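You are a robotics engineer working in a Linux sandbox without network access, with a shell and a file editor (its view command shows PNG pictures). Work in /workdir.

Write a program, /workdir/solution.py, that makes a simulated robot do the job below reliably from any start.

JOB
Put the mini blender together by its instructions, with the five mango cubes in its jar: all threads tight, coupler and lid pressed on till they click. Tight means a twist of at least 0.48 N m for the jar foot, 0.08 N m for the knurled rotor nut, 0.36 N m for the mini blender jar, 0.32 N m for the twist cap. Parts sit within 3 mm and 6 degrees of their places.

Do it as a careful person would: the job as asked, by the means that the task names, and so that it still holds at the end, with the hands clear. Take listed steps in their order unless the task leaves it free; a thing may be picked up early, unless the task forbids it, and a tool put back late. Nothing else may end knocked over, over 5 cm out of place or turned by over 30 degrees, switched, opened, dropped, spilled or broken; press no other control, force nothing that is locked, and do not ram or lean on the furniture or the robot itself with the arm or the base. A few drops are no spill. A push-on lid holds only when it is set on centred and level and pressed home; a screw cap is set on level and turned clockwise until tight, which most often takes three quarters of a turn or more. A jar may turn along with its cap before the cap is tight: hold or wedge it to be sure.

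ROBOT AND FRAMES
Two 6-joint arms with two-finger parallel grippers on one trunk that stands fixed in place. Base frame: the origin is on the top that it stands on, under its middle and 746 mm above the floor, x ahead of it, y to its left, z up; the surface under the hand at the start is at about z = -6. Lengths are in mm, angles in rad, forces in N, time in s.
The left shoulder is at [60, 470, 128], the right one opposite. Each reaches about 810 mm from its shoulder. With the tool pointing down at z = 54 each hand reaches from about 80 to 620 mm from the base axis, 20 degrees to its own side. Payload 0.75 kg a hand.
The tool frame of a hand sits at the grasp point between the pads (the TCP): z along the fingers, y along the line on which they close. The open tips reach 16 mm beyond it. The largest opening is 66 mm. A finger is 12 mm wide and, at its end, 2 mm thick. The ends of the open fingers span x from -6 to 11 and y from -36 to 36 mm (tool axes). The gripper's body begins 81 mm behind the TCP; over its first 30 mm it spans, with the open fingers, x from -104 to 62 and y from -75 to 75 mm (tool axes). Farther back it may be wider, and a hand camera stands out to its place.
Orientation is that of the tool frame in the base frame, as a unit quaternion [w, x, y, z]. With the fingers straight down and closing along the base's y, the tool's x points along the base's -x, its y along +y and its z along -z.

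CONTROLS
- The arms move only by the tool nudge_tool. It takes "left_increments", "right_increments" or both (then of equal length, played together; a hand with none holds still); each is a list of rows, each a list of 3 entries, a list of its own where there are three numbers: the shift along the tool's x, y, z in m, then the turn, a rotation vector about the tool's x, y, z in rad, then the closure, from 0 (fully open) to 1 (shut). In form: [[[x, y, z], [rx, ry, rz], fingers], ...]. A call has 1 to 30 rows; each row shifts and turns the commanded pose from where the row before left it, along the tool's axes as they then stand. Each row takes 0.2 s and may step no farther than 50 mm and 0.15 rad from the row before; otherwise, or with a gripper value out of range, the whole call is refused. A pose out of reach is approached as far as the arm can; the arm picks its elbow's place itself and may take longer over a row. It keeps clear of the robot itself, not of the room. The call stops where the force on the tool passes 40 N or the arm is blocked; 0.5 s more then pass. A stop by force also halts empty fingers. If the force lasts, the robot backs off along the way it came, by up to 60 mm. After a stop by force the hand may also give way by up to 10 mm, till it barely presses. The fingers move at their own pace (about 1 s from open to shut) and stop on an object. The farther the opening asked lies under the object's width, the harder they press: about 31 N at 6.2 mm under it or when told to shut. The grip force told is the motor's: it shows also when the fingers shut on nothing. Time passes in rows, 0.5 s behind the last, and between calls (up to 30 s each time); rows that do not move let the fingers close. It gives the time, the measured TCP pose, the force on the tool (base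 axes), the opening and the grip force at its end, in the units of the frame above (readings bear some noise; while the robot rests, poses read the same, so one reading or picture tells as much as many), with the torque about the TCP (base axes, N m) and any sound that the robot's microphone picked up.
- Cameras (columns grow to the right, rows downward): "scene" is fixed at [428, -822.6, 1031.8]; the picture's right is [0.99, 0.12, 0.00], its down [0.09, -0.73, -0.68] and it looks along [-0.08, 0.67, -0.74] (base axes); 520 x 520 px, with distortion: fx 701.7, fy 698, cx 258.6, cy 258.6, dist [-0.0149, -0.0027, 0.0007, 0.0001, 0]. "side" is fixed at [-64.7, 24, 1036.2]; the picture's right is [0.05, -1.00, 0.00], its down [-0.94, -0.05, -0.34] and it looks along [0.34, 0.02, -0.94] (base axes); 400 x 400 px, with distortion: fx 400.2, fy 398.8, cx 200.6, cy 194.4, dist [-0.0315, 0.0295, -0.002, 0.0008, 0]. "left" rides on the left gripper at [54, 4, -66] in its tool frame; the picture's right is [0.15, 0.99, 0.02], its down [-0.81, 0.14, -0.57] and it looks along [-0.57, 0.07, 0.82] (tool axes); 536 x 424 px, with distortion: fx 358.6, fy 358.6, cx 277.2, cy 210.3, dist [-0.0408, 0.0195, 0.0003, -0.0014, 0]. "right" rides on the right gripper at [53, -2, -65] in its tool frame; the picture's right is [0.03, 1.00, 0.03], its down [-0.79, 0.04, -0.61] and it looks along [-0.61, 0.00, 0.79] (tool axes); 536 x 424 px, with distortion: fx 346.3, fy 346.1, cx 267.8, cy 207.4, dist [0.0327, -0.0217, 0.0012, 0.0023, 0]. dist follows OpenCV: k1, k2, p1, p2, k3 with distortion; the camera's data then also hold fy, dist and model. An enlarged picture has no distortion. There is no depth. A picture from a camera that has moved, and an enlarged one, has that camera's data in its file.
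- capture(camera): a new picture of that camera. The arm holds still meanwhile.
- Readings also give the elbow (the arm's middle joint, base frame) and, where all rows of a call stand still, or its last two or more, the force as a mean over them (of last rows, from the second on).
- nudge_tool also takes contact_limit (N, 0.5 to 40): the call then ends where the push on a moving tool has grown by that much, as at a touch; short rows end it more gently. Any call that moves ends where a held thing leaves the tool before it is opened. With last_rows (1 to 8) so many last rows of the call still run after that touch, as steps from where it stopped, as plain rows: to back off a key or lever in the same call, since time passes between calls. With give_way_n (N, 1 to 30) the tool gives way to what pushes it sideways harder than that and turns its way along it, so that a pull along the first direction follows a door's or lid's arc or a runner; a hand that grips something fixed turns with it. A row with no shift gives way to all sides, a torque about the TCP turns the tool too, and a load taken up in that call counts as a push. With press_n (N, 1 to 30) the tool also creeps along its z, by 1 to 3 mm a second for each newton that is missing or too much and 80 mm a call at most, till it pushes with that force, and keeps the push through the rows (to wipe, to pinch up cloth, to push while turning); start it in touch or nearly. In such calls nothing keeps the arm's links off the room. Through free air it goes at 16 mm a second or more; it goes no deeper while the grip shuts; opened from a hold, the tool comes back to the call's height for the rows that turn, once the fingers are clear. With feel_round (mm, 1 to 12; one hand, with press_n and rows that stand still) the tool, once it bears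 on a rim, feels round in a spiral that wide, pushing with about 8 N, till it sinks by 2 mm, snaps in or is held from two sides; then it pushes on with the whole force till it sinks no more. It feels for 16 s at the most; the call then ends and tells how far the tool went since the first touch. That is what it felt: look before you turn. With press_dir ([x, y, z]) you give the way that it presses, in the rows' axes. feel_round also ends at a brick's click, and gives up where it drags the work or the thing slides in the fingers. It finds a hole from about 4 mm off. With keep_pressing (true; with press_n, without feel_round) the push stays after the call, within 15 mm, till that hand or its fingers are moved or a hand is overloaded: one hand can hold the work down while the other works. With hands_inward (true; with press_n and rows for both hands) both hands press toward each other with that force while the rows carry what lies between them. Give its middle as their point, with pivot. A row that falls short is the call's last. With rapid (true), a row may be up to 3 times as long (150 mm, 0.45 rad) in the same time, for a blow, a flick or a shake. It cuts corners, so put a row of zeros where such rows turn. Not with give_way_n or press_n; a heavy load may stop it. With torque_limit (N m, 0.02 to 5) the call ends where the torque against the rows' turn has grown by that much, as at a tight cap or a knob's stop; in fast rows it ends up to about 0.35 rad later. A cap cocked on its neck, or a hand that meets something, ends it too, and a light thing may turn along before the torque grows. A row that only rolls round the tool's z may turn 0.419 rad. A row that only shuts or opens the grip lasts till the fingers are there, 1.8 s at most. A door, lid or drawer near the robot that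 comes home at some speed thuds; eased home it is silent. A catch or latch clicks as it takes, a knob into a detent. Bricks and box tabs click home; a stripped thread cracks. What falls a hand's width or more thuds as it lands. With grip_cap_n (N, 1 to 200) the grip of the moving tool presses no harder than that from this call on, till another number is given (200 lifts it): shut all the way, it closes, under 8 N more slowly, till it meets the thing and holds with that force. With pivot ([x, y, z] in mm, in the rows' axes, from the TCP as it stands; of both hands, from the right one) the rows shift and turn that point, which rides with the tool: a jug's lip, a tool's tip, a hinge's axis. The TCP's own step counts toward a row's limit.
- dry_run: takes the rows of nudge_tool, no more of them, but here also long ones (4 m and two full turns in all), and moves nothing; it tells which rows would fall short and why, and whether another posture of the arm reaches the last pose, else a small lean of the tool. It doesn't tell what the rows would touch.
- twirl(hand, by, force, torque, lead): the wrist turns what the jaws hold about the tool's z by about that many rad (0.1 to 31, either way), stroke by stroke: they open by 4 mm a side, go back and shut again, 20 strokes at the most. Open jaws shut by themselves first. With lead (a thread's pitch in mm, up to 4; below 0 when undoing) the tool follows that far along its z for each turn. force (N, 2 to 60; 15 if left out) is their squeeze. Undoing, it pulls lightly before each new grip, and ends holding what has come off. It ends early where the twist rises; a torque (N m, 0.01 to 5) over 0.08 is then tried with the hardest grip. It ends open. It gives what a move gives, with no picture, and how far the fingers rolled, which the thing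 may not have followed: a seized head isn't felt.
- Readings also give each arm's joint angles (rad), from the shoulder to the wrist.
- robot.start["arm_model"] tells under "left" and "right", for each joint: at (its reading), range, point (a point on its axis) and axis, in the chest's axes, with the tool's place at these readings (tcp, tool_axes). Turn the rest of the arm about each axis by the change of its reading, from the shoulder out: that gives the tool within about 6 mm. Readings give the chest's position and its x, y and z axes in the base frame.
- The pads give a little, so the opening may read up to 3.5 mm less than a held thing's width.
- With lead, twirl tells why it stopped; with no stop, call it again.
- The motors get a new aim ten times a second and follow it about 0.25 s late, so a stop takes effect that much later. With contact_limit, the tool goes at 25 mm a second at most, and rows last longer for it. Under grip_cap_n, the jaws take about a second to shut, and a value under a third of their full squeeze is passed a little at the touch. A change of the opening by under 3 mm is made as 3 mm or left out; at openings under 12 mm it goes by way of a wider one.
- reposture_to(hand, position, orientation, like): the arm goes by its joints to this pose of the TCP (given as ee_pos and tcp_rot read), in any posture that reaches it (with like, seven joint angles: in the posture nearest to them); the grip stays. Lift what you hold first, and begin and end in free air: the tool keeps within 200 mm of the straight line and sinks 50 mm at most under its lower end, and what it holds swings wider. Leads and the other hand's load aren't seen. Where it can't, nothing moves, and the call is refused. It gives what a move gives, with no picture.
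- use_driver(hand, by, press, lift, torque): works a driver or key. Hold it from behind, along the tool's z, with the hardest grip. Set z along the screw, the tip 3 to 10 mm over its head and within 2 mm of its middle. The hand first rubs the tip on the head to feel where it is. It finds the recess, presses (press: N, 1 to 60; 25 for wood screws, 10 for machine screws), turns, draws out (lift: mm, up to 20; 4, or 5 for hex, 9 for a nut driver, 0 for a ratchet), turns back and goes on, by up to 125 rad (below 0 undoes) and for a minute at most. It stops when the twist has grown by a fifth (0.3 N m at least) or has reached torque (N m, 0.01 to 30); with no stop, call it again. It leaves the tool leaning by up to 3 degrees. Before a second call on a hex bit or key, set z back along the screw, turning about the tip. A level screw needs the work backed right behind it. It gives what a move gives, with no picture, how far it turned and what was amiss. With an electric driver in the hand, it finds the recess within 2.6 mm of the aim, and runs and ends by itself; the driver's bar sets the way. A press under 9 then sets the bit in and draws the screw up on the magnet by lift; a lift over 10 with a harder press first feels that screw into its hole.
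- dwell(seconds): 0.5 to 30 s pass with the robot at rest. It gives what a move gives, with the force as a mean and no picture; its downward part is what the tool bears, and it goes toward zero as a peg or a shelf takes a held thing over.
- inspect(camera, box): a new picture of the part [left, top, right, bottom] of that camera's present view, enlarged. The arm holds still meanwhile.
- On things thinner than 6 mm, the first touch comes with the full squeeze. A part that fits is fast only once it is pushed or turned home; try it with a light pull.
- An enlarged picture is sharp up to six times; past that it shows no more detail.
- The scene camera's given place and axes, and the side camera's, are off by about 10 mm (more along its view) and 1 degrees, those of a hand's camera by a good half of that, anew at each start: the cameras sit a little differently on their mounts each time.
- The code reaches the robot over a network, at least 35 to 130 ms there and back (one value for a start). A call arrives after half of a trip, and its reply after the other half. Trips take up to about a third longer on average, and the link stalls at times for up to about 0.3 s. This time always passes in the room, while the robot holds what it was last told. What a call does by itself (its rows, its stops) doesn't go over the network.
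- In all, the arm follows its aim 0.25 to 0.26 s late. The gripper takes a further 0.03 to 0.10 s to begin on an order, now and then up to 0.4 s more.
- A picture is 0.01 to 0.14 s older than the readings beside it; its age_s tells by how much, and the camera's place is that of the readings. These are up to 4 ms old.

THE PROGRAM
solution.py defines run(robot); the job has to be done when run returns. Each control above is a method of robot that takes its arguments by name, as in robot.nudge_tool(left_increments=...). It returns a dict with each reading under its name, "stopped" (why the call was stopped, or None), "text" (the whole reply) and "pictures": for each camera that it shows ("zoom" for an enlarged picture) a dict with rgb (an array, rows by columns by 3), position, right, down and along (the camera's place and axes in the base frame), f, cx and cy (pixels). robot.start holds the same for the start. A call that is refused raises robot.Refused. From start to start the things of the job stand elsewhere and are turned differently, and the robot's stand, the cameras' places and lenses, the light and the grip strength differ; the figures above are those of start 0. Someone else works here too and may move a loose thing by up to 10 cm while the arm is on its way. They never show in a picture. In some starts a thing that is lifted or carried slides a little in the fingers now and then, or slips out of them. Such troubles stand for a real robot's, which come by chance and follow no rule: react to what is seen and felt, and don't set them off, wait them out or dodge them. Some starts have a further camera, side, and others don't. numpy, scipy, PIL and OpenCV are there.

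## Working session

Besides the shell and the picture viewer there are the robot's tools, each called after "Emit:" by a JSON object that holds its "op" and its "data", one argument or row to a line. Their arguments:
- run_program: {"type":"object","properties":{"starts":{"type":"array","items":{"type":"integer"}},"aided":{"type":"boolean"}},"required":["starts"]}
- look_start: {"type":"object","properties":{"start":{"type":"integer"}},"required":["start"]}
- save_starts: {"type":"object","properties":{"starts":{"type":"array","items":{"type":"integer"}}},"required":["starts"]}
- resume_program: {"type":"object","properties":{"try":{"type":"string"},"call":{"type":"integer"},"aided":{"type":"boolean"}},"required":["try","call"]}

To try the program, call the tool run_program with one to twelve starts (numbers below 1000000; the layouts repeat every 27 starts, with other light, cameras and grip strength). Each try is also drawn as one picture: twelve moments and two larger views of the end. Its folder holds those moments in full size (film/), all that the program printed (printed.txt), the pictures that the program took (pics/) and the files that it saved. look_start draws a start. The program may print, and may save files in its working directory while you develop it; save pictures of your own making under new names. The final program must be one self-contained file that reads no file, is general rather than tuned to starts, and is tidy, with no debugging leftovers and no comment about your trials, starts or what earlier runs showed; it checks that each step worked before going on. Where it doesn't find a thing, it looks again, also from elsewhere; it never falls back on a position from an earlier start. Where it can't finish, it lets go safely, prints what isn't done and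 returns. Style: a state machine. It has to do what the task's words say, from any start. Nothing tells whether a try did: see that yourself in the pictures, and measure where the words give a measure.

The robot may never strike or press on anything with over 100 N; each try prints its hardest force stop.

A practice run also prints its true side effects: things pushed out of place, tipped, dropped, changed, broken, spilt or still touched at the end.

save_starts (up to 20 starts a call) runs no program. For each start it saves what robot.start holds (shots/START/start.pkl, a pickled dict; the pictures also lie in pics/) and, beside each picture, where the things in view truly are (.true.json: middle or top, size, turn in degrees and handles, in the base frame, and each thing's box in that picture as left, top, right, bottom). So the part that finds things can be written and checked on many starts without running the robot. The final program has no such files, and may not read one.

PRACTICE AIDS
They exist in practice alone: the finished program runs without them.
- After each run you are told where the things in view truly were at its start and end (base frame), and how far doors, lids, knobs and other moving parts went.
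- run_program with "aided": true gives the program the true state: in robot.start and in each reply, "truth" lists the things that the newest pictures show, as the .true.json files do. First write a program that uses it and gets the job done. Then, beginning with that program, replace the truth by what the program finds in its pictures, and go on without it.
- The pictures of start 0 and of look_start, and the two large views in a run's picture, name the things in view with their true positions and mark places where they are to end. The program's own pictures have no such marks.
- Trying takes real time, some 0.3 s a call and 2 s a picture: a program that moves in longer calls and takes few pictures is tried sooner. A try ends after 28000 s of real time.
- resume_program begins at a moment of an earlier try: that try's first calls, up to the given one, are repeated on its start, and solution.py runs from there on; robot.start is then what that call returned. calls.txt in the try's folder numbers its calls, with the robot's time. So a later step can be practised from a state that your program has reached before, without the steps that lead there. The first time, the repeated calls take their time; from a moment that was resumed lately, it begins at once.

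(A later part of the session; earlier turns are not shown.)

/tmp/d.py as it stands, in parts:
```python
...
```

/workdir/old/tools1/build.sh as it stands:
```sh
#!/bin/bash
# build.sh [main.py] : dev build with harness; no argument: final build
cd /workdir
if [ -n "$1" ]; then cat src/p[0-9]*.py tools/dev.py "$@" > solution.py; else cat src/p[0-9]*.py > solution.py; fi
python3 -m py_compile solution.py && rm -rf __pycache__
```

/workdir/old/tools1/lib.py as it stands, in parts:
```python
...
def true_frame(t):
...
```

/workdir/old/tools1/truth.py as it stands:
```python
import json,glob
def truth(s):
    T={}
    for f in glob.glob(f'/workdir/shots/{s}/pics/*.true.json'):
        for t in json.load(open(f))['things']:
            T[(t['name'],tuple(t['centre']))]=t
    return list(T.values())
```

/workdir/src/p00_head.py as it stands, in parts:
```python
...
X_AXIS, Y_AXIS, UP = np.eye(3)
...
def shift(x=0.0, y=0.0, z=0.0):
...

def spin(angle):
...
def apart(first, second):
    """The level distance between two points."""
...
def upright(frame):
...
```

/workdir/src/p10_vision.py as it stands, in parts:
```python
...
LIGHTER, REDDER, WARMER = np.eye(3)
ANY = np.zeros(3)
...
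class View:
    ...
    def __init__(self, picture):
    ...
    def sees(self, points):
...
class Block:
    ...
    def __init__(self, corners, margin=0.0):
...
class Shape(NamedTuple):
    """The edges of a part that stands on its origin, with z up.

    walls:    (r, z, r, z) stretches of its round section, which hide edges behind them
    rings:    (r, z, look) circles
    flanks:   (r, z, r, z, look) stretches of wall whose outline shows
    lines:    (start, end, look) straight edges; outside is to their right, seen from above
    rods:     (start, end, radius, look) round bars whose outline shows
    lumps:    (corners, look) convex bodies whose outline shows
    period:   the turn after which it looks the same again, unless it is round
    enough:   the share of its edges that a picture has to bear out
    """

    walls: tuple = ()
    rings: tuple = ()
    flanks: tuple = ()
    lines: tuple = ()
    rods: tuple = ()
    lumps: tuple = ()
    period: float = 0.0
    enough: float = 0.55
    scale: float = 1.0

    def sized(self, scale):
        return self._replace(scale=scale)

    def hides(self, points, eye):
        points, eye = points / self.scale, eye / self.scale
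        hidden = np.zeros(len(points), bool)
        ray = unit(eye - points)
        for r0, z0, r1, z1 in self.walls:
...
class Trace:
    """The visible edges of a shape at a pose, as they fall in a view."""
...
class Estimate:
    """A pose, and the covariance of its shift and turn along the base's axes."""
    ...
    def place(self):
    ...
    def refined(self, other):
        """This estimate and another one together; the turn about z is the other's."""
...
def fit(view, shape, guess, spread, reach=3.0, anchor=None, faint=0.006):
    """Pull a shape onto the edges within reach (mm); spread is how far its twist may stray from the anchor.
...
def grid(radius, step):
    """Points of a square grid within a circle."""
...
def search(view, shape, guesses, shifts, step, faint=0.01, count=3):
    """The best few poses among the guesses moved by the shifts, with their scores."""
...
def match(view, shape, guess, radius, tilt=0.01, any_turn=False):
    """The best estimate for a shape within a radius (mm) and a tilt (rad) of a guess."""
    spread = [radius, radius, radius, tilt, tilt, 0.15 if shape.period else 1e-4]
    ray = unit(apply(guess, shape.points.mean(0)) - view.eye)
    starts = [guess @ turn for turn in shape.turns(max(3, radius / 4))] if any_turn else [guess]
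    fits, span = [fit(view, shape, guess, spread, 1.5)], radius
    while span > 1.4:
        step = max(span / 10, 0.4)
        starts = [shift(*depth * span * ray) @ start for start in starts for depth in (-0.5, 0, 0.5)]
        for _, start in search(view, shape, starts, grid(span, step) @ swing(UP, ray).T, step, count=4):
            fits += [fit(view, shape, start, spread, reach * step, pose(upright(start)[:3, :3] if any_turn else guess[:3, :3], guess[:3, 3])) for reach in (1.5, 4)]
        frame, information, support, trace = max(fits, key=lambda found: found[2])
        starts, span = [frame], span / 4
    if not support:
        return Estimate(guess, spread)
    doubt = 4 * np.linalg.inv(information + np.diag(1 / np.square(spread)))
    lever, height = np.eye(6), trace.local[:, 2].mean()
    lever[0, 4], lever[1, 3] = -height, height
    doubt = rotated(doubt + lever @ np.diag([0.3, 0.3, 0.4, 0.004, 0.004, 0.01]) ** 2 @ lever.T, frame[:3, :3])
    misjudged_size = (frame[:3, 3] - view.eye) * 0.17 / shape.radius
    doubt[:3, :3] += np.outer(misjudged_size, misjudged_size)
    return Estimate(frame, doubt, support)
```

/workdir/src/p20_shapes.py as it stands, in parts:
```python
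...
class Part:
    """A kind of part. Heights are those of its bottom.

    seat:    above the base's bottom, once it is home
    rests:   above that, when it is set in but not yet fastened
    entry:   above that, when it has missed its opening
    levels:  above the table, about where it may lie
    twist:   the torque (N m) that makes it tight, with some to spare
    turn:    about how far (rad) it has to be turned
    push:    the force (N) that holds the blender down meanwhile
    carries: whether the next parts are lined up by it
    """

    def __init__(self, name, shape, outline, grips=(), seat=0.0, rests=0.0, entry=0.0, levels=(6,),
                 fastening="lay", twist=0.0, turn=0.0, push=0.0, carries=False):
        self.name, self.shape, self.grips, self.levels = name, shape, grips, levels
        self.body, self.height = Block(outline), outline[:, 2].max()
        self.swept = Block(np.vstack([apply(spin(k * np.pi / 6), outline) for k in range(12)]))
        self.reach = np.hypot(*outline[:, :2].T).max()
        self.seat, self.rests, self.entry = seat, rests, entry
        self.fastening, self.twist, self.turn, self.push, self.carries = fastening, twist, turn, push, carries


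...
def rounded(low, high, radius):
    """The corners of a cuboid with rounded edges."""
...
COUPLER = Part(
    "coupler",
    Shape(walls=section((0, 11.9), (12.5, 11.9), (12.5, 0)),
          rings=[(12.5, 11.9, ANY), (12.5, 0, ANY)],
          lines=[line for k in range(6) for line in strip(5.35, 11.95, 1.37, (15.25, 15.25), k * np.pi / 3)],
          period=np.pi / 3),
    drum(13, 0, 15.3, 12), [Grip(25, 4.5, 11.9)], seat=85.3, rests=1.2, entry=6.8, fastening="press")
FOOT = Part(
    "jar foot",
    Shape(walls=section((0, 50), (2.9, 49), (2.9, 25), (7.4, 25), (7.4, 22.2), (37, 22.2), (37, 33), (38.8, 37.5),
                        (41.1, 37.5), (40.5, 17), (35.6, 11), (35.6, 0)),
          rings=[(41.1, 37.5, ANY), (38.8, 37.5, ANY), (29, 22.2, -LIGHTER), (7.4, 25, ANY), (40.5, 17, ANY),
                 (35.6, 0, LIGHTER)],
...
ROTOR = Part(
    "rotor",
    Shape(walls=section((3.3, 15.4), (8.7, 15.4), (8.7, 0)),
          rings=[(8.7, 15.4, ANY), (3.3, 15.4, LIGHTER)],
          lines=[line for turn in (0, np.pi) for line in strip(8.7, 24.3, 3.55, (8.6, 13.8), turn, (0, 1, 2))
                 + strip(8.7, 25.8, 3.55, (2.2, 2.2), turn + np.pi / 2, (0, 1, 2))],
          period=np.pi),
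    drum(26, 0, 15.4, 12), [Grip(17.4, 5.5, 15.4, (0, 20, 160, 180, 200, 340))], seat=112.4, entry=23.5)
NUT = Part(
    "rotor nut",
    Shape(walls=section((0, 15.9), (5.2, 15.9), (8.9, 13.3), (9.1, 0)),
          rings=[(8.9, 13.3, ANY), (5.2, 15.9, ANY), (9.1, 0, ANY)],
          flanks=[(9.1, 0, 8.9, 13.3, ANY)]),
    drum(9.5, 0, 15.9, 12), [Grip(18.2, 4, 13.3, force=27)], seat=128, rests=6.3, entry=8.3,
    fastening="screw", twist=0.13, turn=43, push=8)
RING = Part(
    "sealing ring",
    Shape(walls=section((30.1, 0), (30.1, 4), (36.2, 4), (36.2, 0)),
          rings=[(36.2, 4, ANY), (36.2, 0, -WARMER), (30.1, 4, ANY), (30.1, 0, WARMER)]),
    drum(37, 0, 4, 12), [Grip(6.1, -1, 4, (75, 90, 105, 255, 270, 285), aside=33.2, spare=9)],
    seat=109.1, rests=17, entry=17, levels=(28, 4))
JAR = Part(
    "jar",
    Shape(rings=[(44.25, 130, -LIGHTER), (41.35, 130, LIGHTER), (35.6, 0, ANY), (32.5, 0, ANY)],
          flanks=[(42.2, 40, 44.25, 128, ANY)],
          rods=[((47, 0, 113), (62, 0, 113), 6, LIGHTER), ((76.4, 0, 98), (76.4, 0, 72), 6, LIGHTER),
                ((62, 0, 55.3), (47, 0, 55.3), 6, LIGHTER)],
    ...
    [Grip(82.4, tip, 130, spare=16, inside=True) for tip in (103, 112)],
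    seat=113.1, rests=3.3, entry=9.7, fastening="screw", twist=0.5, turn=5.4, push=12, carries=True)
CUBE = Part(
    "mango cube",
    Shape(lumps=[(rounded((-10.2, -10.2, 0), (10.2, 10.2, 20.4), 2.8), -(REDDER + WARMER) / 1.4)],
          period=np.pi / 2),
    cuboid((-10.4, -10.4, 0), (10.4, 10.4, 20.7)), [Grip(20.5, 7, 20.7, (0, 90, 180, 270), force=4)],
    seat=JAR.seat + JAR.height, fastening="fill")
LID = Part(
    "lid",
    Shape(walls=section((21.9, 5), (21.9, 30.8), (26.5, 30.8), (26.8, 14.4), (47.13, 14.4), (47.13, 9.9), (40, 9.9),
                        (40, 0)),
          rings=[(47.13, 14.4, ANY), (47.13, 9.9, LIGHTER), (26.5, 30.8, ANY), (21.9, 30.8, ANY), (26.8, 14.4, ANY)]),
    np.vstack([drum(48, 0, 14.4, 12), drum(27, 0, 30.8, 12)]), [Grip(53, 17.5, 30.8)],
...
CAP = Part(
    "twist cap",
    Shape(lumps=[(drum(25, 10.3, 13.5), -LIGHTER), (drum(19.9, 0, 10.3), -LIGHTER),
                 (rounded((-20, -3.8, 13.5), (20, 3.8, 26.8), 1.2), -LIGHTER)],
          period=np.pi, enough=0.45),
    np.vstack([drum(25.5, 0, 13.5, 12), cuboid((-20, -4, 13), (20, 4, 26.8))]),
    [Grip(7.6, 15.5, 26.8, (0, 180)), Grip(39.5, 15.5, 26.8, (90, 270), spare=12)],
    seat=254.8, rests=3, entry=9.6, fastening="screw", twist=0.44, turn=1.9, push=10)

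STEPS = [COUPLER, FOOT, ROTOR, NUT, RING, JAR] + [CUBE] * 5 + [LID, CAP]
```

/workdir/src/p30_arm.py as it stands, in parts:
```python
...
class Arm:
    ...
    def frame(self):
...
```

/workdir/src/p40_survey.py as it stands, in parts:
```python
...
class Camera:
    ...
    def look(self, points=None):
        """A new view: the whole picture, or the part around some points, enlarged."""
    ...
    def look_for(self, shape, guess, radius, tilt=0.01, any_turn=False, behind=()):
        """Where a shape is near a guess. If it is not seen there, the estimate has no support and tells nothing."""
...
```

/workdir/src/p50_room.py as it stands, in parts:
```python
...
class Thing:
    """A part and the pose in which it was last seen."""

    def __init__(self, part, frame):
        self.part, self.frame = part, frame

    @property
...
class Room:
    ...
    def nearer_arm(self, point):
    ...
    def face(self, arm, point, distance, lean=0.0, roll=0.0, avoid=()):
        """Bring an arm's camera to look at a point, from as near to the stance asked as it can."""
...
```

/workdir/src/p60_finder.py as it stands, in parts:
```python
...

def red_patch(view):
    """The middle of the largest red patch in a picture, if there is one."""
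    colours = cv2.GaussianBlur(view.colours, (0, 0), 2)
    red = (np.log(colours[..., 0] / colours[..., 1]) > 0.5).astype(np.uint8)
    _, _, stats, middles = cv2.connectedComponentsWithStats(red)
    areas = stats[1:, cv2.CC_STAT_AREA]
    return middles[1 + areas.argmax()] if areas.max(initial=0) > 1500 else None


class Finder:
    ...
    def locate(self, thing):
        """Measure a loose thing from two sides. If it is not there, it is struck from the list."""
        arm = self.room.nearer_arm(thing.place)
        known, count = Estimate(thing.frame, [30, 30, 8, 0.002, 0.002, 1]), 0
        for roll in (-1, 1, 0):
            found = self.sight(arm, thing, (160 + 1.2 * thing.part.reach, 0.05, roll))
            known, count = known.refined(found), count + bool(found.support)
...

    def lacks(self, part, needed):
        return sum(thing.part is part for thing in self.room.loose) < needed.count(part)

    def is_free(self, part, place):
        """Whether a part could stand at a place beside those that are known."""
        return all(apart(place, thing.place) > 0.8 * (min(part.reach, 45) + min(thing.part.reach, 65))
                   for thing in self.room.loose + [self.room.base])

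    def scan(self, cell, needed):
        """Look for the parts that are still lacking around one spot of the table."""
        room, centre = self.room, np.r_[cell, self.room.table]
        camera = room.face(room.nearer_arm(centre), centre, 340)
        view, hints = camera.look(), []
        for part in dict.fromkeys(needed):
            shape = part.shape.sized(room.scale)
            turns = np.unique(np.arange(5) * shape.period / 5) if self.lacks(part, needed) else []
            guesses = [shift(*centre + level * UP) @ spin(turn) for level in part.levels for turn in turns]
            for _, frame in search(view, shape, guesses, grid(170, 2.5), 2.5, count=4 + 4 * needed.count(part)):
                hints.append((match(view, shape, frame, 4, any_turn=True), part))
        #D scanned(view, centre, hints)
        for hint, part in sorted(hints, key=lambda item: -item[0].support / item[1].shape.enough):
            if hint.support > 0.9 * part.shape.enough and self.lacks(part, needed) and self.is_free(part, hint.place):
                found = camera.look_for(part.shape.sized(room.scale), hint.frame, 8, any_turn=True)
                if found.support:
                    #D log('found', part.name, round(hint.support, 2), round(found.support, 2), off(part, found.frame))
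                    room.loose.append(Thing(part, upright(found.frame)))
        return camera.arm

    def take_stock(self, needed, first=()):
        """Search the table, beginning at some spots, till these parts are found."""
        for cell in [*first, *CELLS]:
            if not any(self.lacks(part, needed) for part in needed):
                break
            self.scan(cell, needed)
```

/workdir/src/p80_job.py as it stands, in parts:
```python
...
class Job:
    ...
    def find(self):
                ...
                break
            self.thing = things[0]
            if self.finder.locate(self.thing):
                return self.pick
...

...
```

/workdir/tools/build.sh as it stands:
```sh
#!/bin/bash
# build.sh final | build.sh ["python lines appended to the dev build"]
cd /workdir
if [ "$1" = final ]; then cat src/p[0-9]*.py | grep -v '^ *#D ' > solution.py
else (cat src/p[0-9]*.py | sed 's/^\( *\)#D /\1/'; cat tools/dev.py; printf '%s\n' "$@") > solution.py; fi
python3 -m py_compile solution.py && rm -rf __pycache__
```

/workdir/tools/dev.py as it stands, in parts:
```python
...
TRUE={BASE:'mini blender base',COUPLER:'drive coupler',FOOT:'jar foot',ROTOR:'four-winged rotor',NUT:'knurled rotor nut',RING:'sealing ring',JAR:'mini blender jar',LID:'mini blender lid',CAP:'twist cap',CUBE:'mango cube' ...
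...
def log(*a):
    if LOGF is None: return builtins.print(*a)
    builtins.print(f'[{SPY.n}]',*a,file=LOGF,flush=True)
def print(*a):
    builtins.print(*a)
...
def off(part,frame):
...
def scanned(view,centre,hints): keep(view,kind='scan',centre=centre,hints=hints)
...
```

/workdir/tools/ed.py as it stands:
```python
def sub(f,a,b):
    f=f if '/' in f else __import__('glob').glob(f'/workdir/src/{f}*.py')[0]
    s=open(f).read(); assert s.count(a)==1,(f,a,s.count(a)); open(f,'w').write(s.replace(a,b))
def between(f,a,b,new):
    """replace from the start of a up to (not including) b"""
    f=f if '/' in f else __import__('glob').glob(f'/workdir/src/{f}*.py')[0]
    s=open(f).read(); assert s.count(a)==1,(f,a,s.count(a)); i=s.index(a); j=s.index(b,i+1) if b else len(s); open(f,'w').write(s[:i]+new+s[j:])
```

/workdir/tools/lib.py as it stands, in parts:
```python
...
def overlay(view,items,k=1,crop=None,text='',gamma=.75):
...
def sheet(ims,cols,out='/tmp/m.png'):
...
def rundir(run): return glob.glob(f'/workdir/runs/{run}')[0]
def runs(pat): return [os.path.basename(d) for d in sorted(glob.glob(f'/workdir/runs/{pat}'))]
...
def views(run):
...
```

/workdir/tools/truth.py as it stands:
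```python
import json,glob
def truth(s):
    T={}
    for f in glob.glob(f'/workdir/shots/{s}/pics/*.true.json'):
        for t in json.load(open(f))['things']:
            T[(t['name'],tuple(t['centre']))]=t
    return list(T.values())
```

View /tmp/m.png

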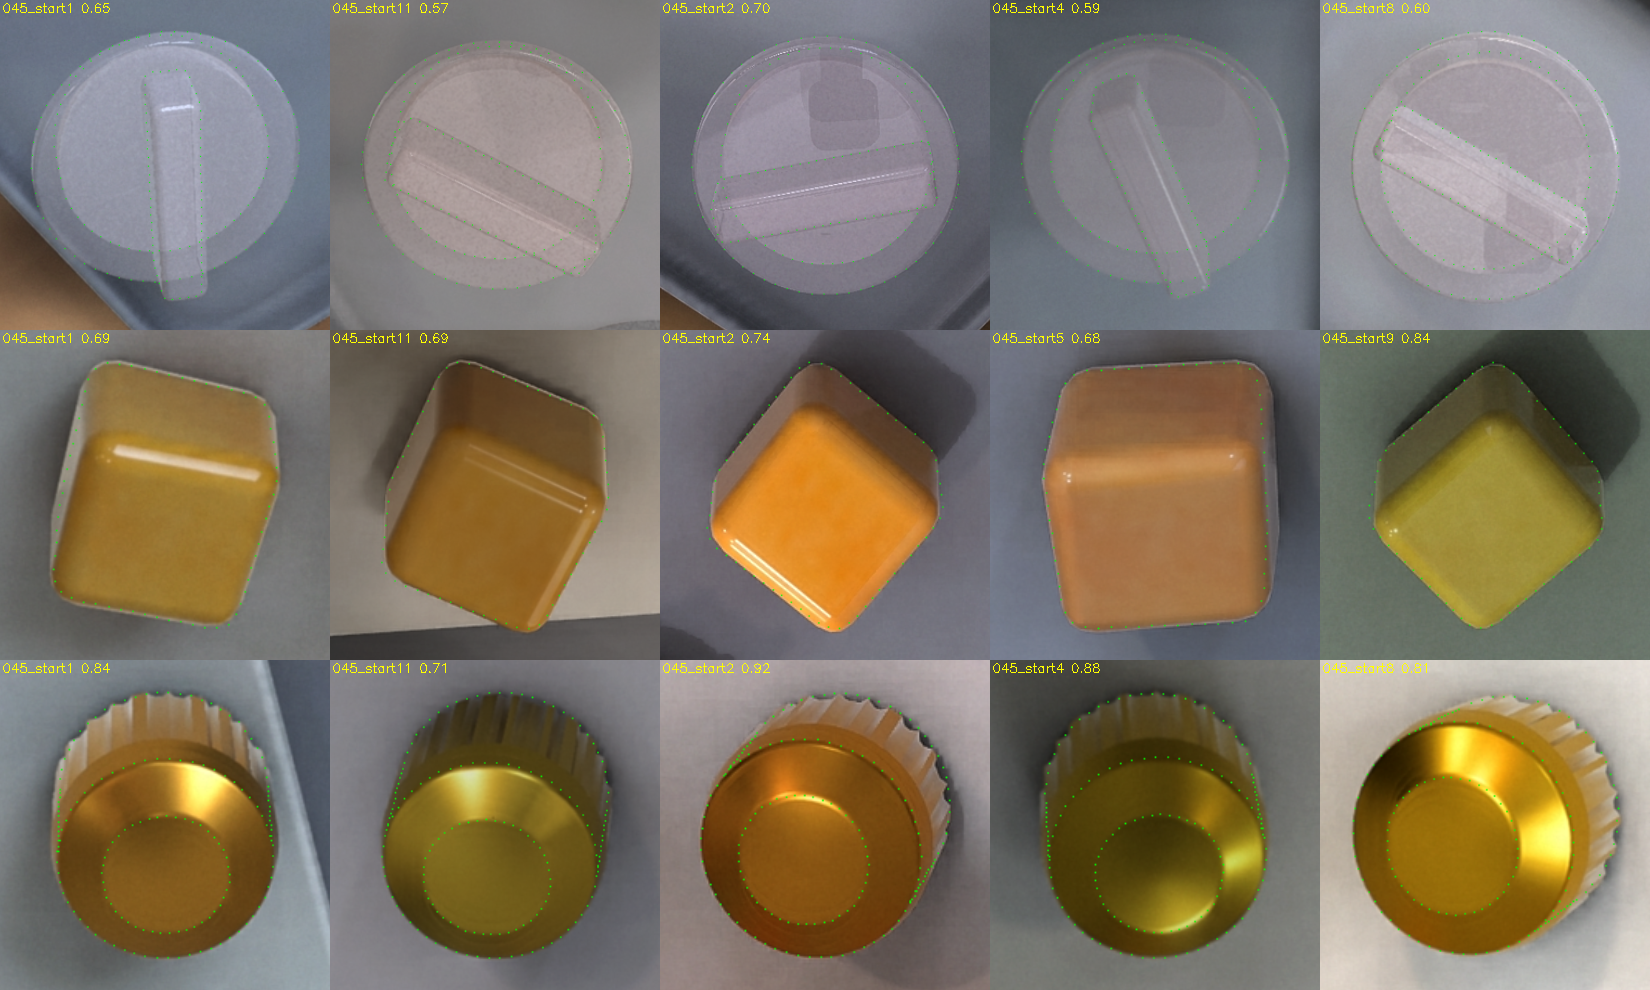

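```bash
cd /workdir; cat > /tmp/t.py <<'E'
exec(open('/workdir/tools/lib.py').read())
import re
def gauge(r): return np.array(re.findall(r'survey right.*off \[(.*?)\]',open(rundir(r)+'/dev.txt').read())[-1].split(),float)
V=[o for r in runs('045*') for o in views(r)]
c=CUBE.shape.lumps[0][0]; L=-(REDDER+WARMER)/1.4
if sys.argv[1]=='0':
  for name,looks in (('rw',[L]),('any',[ANY]),('both',[L,ANY]),('w+any',[-WARMER,ANY])):
    sh=CUBE.shape._replace(lumps=[(c,l) for l in looks]); R=[]
    for o in V:
        if o.kind is CUBE:
            e=match(o.view,sh.sized(o.scale),o.guess,*o.args); d=min((e.place-true_frame(t)[:3,3]-gauge(o.run) for t in o.cubes),key=np.linalg.norm); R.append([e.support,d[2]])
    X=[match(o.view,sh.sized(o.scale),o.guess,*o.args).support for o in V if o.kind in(NUT,COUPLER)]
    R=np.array(R); print(name,np.percentile(R[:,0],[0,10,50]),'z',R[:,1].mean().round(1),R[:,1].std().round(1),'false',np.percentile(X,[50,90,100]))
else:
  for p in (COUPLER,ROTOR,NUT,CAP,RING,LID,FOOT):
    print(p.name,{q.name:round(float(max(match(o.view,p.shape.sized(o.scale),o.guess,*o.args).support for o in [o for o in V if o.kind is q][::(8 if q is CUBE else 3)])),2) for q in ((COUPLER,ROTOR,NUT,CUBE,FOOT) if p.reach<30 else (RING,LID,FOOT,JAR)) if q is not p},flush=True)
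E
export OMP_NUM_THREADS=1; timeout 560 python3 /tmp/t.py 0 > /tmp/o0 & timeout 560 python3 /tmp/t.py 1; wait; cat /tmp/o0
```

```text
rw [0.64 0.68 0.75] z -11.8 4.5 false [0.41 0.46 0.52]
any [0.75 0.77 0.84] z -9.7 4.3 false [0.67 0.72 0.77]
both [0.68 0.72 0.79] z -11.9 5.9 false [0.51 0.56 0.59]
w+any [0.67 0.73 0.78] z -12.7 6.6 false [0.5  0.55 0.57]Traceback (most recent call last):
  File "/tmp/t.py", line 16, in <module>
    print(p.name,{q.name:round(float(max(match(o.view,p.shape.sized(o.scale),o.guess,*o.args).support for o in [o for o in V if o.kind is q][::(8 if q is CUBE else 3)])),2) for q in ((COUPLER,ROTOR,NUT,CUBE,FOOT) if p.reach<30 else (RING,LID,FOOT,JAR)) if q is not p},flush=True)
    ~~~~~^^^^^^^^^^^^^^^^^^^^^^^^^^^^^^^^^^^^^^^^^^^^^^^^^^^^^^^^^^^^^^^^^^^^^^^^^^^^^^^^^^^^^^^^^^^^^^^^^^^^^^^^^^^^^^^^^^^^^^^^^^^^^^^^^^^^^^^^^^^^^^^^^^^^^^^^^^^^^^^^^^^^^^^^^^^^^^^^^^^^^^^^^^^^^^^^^^^^^^^^^^^^^^^^^^^^^^^^^^^^^^^^^^^^^^^^^^^^^^^^^^^^^^^^^^^^^^^^^^^^^^^^^^^^^^
TypeError: print() got an unexpected keyword argument 'flush'
```

```bash
cd /workdir; sed -i 's/^def print(\*a):/def print(*a,**k):/; s/^    builtins.print(\*a)$/    builtins.print(*a,**k)/' tools/dev.py; cat >> tools/lib.py <<'E'
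import re
def gauge(r): return np.array(re.findall(r'survey right.*off \[(.*?)\]',open(rundir(r)+'/dev.txt').read())[-1].split(),float)
E
cat > /tmp/u.py <<'E'
exec(open('/workdir/tools/lib.py').read())
for p in dict.fromkeys(STEPS):
  A=[]
  for r in runs('045*'):
    R=[]
    for o in views(r):
        if o.kind is p:
            e=o.found; t=min((o.cubes if p is CUBE else [o.truth[TRUE[p]]]),key=lambda t:apart(true_frame(t)[:3,3],e.place)); z=true_frame(t)[2,3]+gauge(r)[2]-.5
            R.append((o.frame[2,3]-z)/(o.frame[2,3]-e.place[2]))
    A+=R
    if p is CUBE: print(r,round(o.scale,3),t['size'],np.array(R)*20.4*o.scale)
  print(p.name,np.mean(A).round(3),np.std(A).round(3),'claimed',round(.17/p.shape.radius,3))
E
export OMP_NUM_THREADS=1; python3 /tmp/u.py & timeout 560 python3 /tmp/t.py 1 > /tmp/o0; wait; cat /tmp/o0
```

```text
coupler 0.996 0.003 claimed 0.014
jar foot 1.006 0.002 claimed 0.004
rotor 0.999 0.004 claimed 0.007
rotor nut 0.991 0.007 claimed 0.019
sealing ring 0.997 0.004 claimed 0.005
jar 0.999 0.004 claimed 0.002
045_start1 0.988 [21.0, 20.0, 21.0] [18.48 18.09 19.14 19.29]
045_start11 0.967 [20.0, 19.0, 20.0] [18.43 18.09 18.29 19.03]
045_start15 1.03 [22.0, 21.0, 21.0] [19.75 20.21 19.47 19.34]
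045_start2 0.975 [20.0, 20.0, 20.0] [18.87 18.89 19.3  18.85]
045_start4 0.985 [21.0, 20.0, 20.0] [19.52 18.81 18.62 19.19]
045_start5 1.023 [21.0, 21.0, 21.0] [20.29 19.21 19.78 19.37]
045_start8 0.995 [21.0, 20.0, 21.0] [18.86 17.36 19.38 19.29]
045_start9 0.994 [21.0, 20.0, 21.0] [19.33 18.93 18.84 19.27]
mango cube 0.939 0.023 claimed 0.013
lid 0.999 0.003 claimed 0.004
twist cap 0.991 0.008 claimed 0.007
coupler {'rotor': 0.5, 'rotor nut': 0.67, 'mango cube': 0.55, 'jar foot': 0.39}
rotor {'coupler': 0.55, 'rotor nut': 0.54, 'mango cube': 0.47, 'jar foot': 0.45}
rotor nut {'coupler': 0.62, 'rotor': 0.72, 'mango cube': 0.57, 'jar foot': 0.6}
twist cap {'coupler': 0.42, 'rotor': 0.33, 'rotor nut': 0.36, 'mango cube': 0.31, 'jar foot': 0.28}
sealing ring {'lid': 0.51, 'jar foot': 0.53, 'jar': 0.45}
lid {'sealing ring': 0.47, 'jar foot': 0.51, 'jar': 0.43}
jar foot {'sealing ring': 0.42, 'lid': 0.54, 'jar': 0.46}
```

```bash
cd /workdir; cat > /tmp/t.py <<'E'
exec(open('/workdir/tools/lib.py').read())
V=[o for r in runs('045*') for o in views(r)]
def trial(name,p,sh,others):
    R=[]
    for o in V:
        if o.kind is p:
            e=match(o.view,sh.sized(o.scale),o.guess,*o.args); t=min((o.cubes if p is CUBE else [o.truth[TRUE[p]]]),key=lambda t:apart(true_frame(t)[:3,3],e.place)); z=true_frame(t)[2,3]+gauge(o.run)[2]-.5
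            R.append([e.support,(o.frame[2,3]-z)/(o.frame[2,3]-e.place[2])])
    R=np.array(R); print(name,np.percentile(R[:,0],[0,10,50]),'size',R[:,1].mean().round(3),R[:,1].std().round(3),{q.name:round(float(max(match(o.view,sh.sized(o.scale),o.guess,*o.args).support for o in [o for o in V if o.kind is q][::(4 if q is CUBE else 2)])),2) for q in others},flush=True)
if sys.argv[1]=='0':
    W=-WARMER
    for name,a,b in (('bottom',W,ANY),('both',W,W)): trial(name,NUT,NUT.shape._replace(rings=[(8.85,13.3,ANY),(5.15,15.9,ANY),(9,0,a)],flanks=[(9,0,8.85,13.3,b)]),(ROTOR,COUPLER,CUBE))
else:
    for name,h,z,r in (('a',9.8,20,2.6),('b',9.8,19.6,2),('c',9.7,20.4,3.2)):
        c=rounded((-h,-h,0),(h,h,z),r); trial(name,CUBE,CUBE.shape._replace(lumps=[(c,-(REDDER+WARMER)/1.4),(c,ANY)]),(NUT,COUPLER))
E
export OMP_NUM_THREADS=1; timeout 560 python3 /tmp/t.py 0 > /tmp/o0 & timeout 560 python3 /tmp/t.py 1; wait; cat /tmp/o0; cat >> /tmp/d.py <<'E'
print()
for p in dict.fromkeys(o['part'] for o in O):
    f=lambda o:o['sup']*.7+o['ag']*.3
    best={}
    for o in O:
        if o['part']==p and o['d']<7 and o['share']>.8: best[o['run'],o['which']]=max(best.get((o['run'],o['which']),0),f(o))
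    print(p,np.sort(list(best.values()))[:6],'F',np.percentile([f(o) for o in O if o['part']==p and o['d']>20 and o['share']>.8],[80,95,100]))
E
python3 /tmp/d.py | tail -9
```

```text
a [0.67 0.69 0.77] size 0.967 0.033 {'rotor nut': 0.57, 'coupler': 0.59}
b [0.66 0.71 0.78] size 0.953 0.034 {'rotor nut': 0.61, 'coupler': 0.59}
c [0.68 0.73 0.8 ] size 0.98 0.035 {'rotor nut': 0.62, 'coupler': 0.56}
bottom [0.77 0.84 0.88] size 0.999 0.006 {'rotor': 0.57, 'coupler': 0.57, 'mango cube': 0.54}
both [0.77 0.84 0.88] size 0.999 0.006 {'rotor': 0.57, 'coupler': 0.57, 'mango cube': 0.54}
coupler [0.81 0.81 0.82 0.83 0.84 0.88] F [0.42 0.47 0.54]
jar foot [0.69 0.72 0.73 0.74 0.74 0.74] F [0.41 0.45 0.49]
rotor [0.66 0.66 0.7  0.75 0.85 0.87] F [0.45 0.49 0.56]
rotor nut [0.75 0.75 0.75 0.78 0.82 0.88] F [0.51 0.59 0.7 ]
sealing ring [0.8  0.81 0.82 0.83 0.83 0.85] F [0.42 0.46 0.52]
jar [0.53 0.56 0.57 0.6  0.61 0.63] F [0.33 0.35 0.41]
mango cube [0.49 0.61 0.62 0.62 0.63 0.64] F [0.54 0.61 0.78]
lid [0.81 0.84 0.86 0.88 0.89 0.89] F [0.44 0.47 0.51]
twist cap [0.46 0.57 0.59 0.68 0.69 0.72] F [0.43 0.47 0.52]
```

```bash
cd /workdir; cat > /tmp/t.py <<'E'
exec(open('/workdir/tools/lib.py').read())
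J=JAR.shape; k=int(sys.argv[1])
for name,sh,step in [('rim',J._replace(rings=J.rings[:2],rods=(),flanks=()),3),('norod',J._replace(rods=()),3),('norod',J._replace(rods=()),2),('signed',J._replace(rods=(),rings=J.rings[:2]+[(35.6,0,-LIGHTER),(32.5,0,LIGHTER)],flanks=[(42.2,40,44.25,128,-LIGHTER)]),3)][k::2]:
  print(name,step)
  for r in runs('045*'):
    V=views(r); T=shift(*gauge(r))@true_frame(V[-1].truth[TRUE[JAR]]); out=[]
    for o in V:
        if o.kind!='scan': continue
        v=o.view
        if Trace(v,J,T).share<.7: continue
        g=grid(300,step); g=g[v.sees(o.centre+g)]
        C=search(v,sh.sized(o.scale),[shift(*o.centre+5*UP)],g,step,count=20); i=[j for j,(s,f) in enumerate(C) if apart(f[:3,3],T[:3,3])<10]
        out.append(f'{i[0]}:{C[i[0]][0]:.2f}/{C[5][0]:.2f}' if i else '-')
    print('  ',r,out)
E
export OMP_NUM_THREADS=1; timeout 560 python3 /tmp/t.py 0 > /tmp/o0 & timeout 560 python3 /tmp/t.py 1; wait; cat /tmp/o0
```

```text
norod 3
   045_start1 ['14:0.21/0.23', '-', '16:0.27/0.34', '-']
   045_start11 ['0:0.38/0.30', '0:0.37/0.29', '0:0.42/0.20', '-', '2:0.35/0.32', '-']
   045_start15 ['1:0.32/0.28', '-', '0:0.52/0.31']
   045_start2 ['0:0.44/0.34', '0:0.41/0.30', '0:0.34/0.28', '0:0.57/0.30']
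   045_start4 ['0:0.35/0.28', '2:0.30/0.27', '2:0.36/0.32']
   045_start5 ['7:0.26/0.29', '-', '-', '-']
   045_start8 ['0:0.36/0.28', '2:0.37/0.31', '15:0.20/0.23', '5:0.31/0.31']
   045_start9 ['0:0.36/0.26', '2:0.31/0.26', '6:0.30/0.30']
signed 3
   045_start1 ['-', '-', '11:0.09/0.10', '-']
   045_start11 ['-', '19:0.08/0.10', '1:0.14/0.12', '-', '-', '-']
   045_start15 ['0:0.29/0.10', '0:0.17/0.10', '0:0.37/0.11']
   045_start2 ['0:0.33/0.11', '0:0.29/0.12', '0:0.16/0.10', '0:0.30/0.09']
   045_start4 ['0:0.30/0.12', '0:0.19/0.11', '0:0.31/0.12']
   045_start5 ['-', '-', '-', '0:0.21/0.11']
   045_start8 ['0:0.19/0.11', '1:0.13/0.09', '0:0.19/0.10', '0:0.15/0.10']
   045_start9 ['0:0.21/0.11', '0:0.20/0.10', '0:0.20/0.11']
rim 3
   045_start1 ['-', '-', '0:0.26/0.14', '-']
   045_start11 ['-', '5:0.15/0.15', '0:0.29/0.13', '-', '1:0.20/0.14', '-']
   045_start15 ['0:0.36/0.15', '0:0.27/0.16', '0:0.60/0.16']
   045_start2 ['0:0.55/0.16', '0:0.53/0.17', '0:0.34/0.12', '0:0.50/0.16']
   045_start4 ['0:0.28/0.13', '0:0.31/0.14', '0:0.53/0.14']
   045_start5 ['7:0.12/0.13', '-', '1:0.19/0.14', '0:0.27/0.15']
   045_start8 ['0:0.44/0.16', '0:0.38/0.18', '0:0.45/0.14', '0:0.40/0.15']
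   045_start9 ['0:0.33/0.14', '0:0.34/0.18', '0:0.47/0.15']
norod 2Traceback (most recent call last):
  File "/tmp/t.py", line 12, in <module>
    C=search(v,sh.sized(o.scale),[shift(*o.centre+5*UP)],g,step,count=20); i=[j for j,(s,f) in enumerate(C) if apart(f[:3,3],T[:3,3])<10]
  File "/workdir/src/p10_vision.py", line 315, in search
    likely = shifts[np.argsort(-Trace(view, shape, guess, 24).agreement(shifts, blur, faint))[:1000]]
                                ~~~~~~~~~~~~~~~~~~~~~~~~~~~~~~~~~~~~~~~^^^^^^^^^^^^^^^^^^^^^
  File "/workdir/src/p10_vision.py", line 237, in agreement
    out, side = (self.contrast(np.log(ratio) @ OPPONENT) / 2 for ratio in ratios)
    ^^^^^^^^^
  File "/workdir/src/p10_vision.py", line 237, in <genexpr>
    out, side = (self.contrast(np.log(ratio) @ OPPONENT) / 2 for ratio in ratios)
                                                                          ^^^^^^
  File "/workdir/src/p10_vision.py", line 236, in <genexpr>
    ratios = (self.view.sample(pixels + way, blur) / self.view.sample(pixels - way, blur) for way in (across, along))
              ~~~~~~~~~~~~~~~~^^^^^^^^^^^^^^^^^^^^
  File "/workdir/src/p10_vision.py", line 66, in sample
    return cv2.remap(self._blurred[step], np.clip(pixels, -9, 9999).astype(np.float32), None,
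           ~~~~~~~~~^^^^^^^^^^^^^^^^^^^^^^^^^^^^^^^^^^^^^^^^^^^^^^^^^^^^^^^^^^^^^^^^^^^^^^^^^
                     cv2.INTER_LINEAR, borderMode=cv2.BORDER_REPLICATE)
                     ^^^^^^^^^^^^^^^^^^^^^^^^^^^^^^^^^^^^^^^^^^^^^^^^^^
cv2.error: OpenCV(4.12.0) /io/opencv/modules/imgproc/src/imgwarp.cpp:1713: error: (-215:Assertion failed) dst.cols < SHRT_MAX && dst.rows < SHRT_MAX && src.cols < SHRT_MAX && src.rows < SHRT_MAX in function 'remap'
```

```bash
cd /workdir; cat > /tmp/t.py <<'E'
exec(open('/workdir/tools/lib.py').read())
V=[o for o in views('045_start5') if o.kind=='scan']
sheet([overlay(o.view,[],text=str(o.centre),gamma=1) for o in V[::2]],3)
E
python3 /tmp/t.py
```

```text
(no output)
```

View /tmp/m.png

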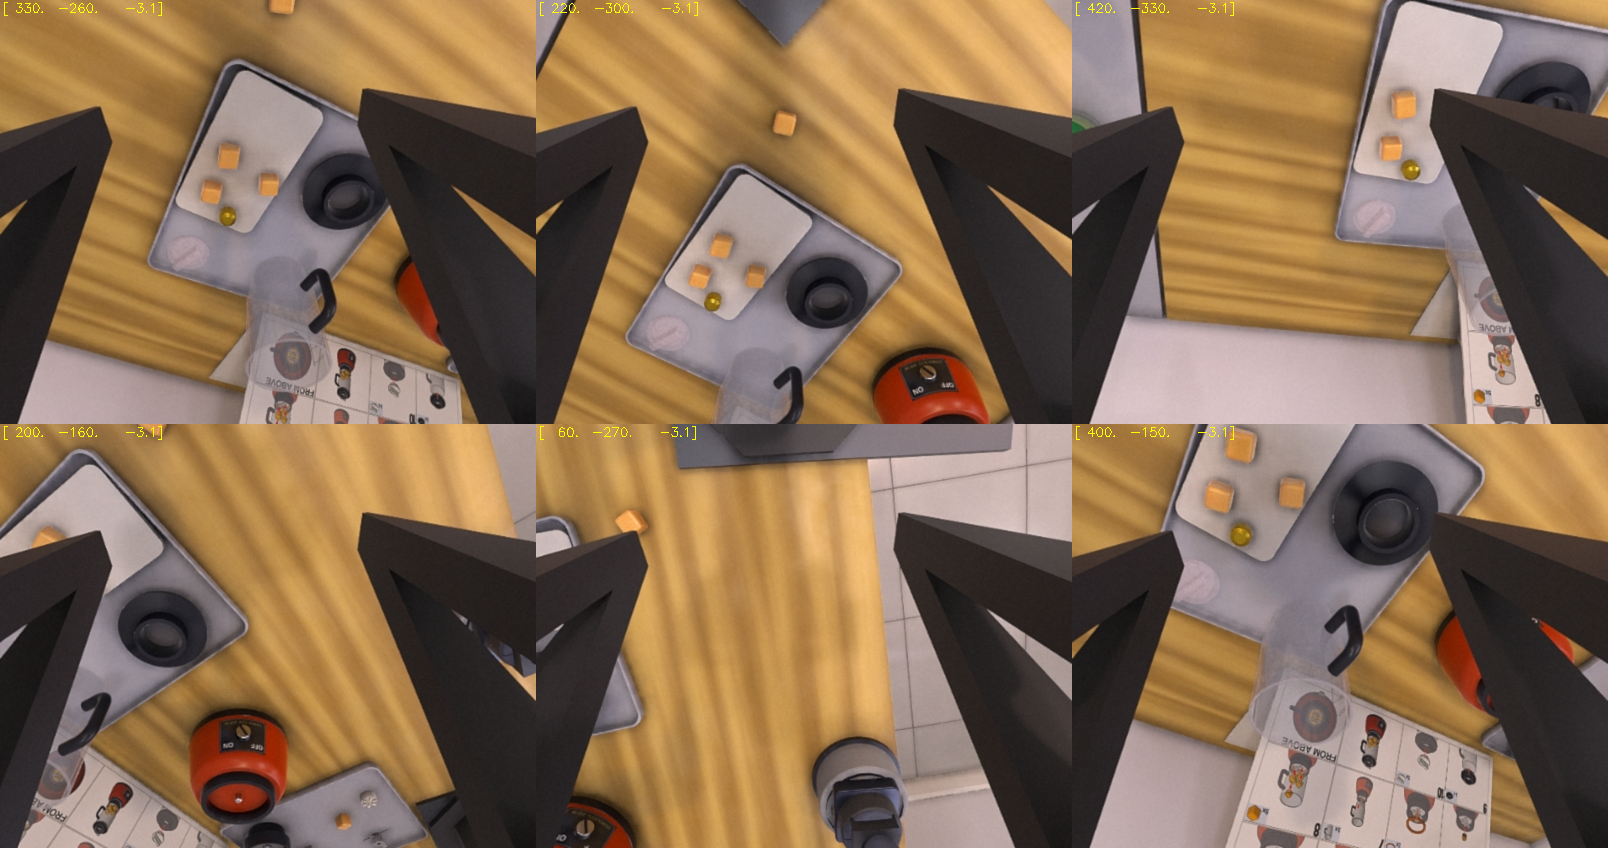

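```bash
cd /workdir; cat > /tmp/e.py <<'E'
exec(open('/workdir/tools/ed.py').read())
between('p60','CELLS = ','def red_patch','''SWEEP = [((x, side * y), side * roll)       # spots of the table, and the hand's roll to look at them with
         for x, y, roll in ((330, 270, 0), (400, 190, 2.6), (210, 300, 0), (190, 170, 0), (60, 270, 0),
                            (430, 340, -2.6), (300, 410, 1.3), (520, 200, -2.6), (300, 120, 1.3))
         for side in (-1, 1)]


''')
between('p60','    def lacks(',None,'''    def lacks(self, part, needed):
        return sum(thing.part is part and thing.score > 0 for thing in self.room.loose) < needed.count(part)

    def rivals(self, part, place):
        """The known things that leave a part no room at a place."""
        return [thing for thing in self.room.loose + [self.room.base]
                if apart(place, thing.place) < 0.65 * (part.girth + thing.part.girth)]

    def hints(self, view, centre, part, count):
        """Poses at which a picture of the table may show a part, with the support for them."""
        shape, shifts = part.landmark.sized(self.room.scale), grid(300, 3)
        guesses = [shift(*centre + level * UP) @ spin(turn) for level in part.levels
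                   for turn in np.unique(np.arange(5) * shape.period / 5)]
        for _, start in search(view, shape, guesses, shifts[view.sees(centre + shifts)], 3, count=count):
            frame, _, support, trace = fit(view, shape, start, [4, 4, 4, 0.01, 0.01, 0.3 if shape.period else 1e-4], 5)
            if trace.share > 0.75 and support > 0.66 * part.sure:
                yield support / part.sure, part, frame

    def scan(self, spot, roll, needed):
        """Look for the parts that are still lacking around one spot of the table."""
        room, centre = self.room, np.r_[spot, self.room.table]
        camera = room.face(room.nearer_arm(centre), centre + 30 * UP, 330, 0.15 * abs(roll), roll)
        view = camera.look()
        hints = [hint for part in dict.fromkeys(needed) if self.lacks(part, needed)
                 for hint in self.hints(view, centre, part, 7 if part in (CUBE, NUT) else 3)]
        #D scanned(view, centre, hints)
        for _, part, frame in sorted(hints, key=lambda hint: -hint[0]):
            if not self.lacks(part, needed) or any(rival.score > 0 for rival in self.rivals(part, frame[:3, 3])):
                continue
            found = camera.look_for(part.shape.sized(room.scale), frame, 8, any_turn=True)
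            frame = upright(Estimate(frame, [9, 9, 4, 0.002, 0.002, 1]).refined(found).frame)
            thing, rivals = Thing(part, frame, found.support - part.sure), self.rivals(part, frame[:3, 3])
            #D log('hint', part.name, round(_ * part.sure, 2), round(found.support, 2), off(part, frame))
            if thing.score > max([-0.1] + [rival.score for rival in rivals]):
                room.loose = [other for other in room.loose if other not in rivals] + [thing]

    def take_stock(self, needed, first=()):
        """Search the table, beginning at some spots, till these parts are found for sure."""
        for spot, roll in [*product(first, (0, 1.5, -2.6)), *SWEEP]:
            if any(self.lacks(part, needed) for part in needed):
                self.scan(spot, roll, needed)


''')
sub('p50','''    def __init__(self, part, frame):
        self.part, self.frame = part, frame
''','''    def __init__(self, part, frame, score=1.0):
        self.part, self.frame = part, frame
        self.score = score                  # above 0 where it surely is that part
''')
sub('p80','''            self.thing = things[0]
''','''            self.thing = max(things, key=lambda thing: thing.score)
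''')
sub('p10','''    enough: float = 0.55
''','''    enough: float = 0.55
    vague: float = 0.12
''')
sub('p10','''bear out
    """''','''bear out
    vague:    by how much its radius may seem larger or smaller
    """''')
sub('p10','* 0.17 / shape.radius','* shape.vague / np.median(np.hypot(*trace.local[:, :2].T))')
sub('p20','''push=0.0, carries=False):''','''push=0.0, carries=False, sure=0.65, landmark=None):''')
sub('p20','''        self.reach = np.hypot(*outline[:, :2].T).max()
''','''        self.girth, self.sure, self.landmark = outline[:, 1].max(), sure, landmark or shape
''')
sub('p20','''    carries: whether the next parts are lined up by it
''','''    carries: whether the next parts are lined up by it
    sure:    the share of its edges that nothing else bears out
    landmark: the edges by which it is first picked out
''')
sub('p20','''rings=[(8.9, 13.3, ANY), (5.2, 15.9, ANY), (9.1, 0, ANY)],
          flanks=[(9.1, 0, 8.9, 13.3, ANY)]),''','''rings=[(8.85, 13.3, ANY), (5.15, 15.9, ANY), (9, 0, -WARMER)],
          flanks=[(9, 0, 8.85, 13.3, -WARMER)]),''')
sub('p20','''(rounded((-10.2, -10.2, 0), (10.2, 10.2, 20.4), 2.8), -(REDDER + WARMER) / 1.4)],
          period=np.pi / 2),''','''(rounded((-9.6, -9.6, 0), (9.6, 9.6, 20.2), 3), -(REDDER + WARMER) / 1.4)],
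          period=np.pi / 2, enough=0.5, vague=0.4),''')
sub('p20','fastening="fill")','fastening="fill", sure=0.62)')
sub('p20','entry=6.8, fastening="press")','entry=6.8, fastening="press", sure=0.76)')
sub('p20','entry=23.5)','entry=23.5, sure=0.72)')
sub('p20','turn=43, push=8)','turn=43, push=8, sure=0.7)')
sub('p20','push=12, carries=True)','push=12, carries=True, sure=0.5,\n    landmark=Shape(rings=JAR_RIM))')
sub('p20','JAR = Part(','JAR_RIM = [(44.25, 130, -LIGHTER), (41.35, 130, LIGHTER)]\nJAR = Part(')
sub('p20','Shape(rings=[(44.25, 130, -LIGHTER), (41.35, 130, LIGHTER), (35.6','Shape(rings=JAR_RIM + [(35.6')
sub('p20','turn=1.9, push=10)','turn=1.9, push=10, sure=0.52)')
sub('p20','period=np.pi, enough=0.45','period=np.pi, enough=0.4')
sub('p60','160 + 1.2 * thing.part.reach','150 + 2 * thing.part.girth')
sub('p70','part.reach','part.girth')
E
python3 /tmp/e.py; tools/build.sh "STOP='jar foot:pick'"
```

```text
(no output)
```

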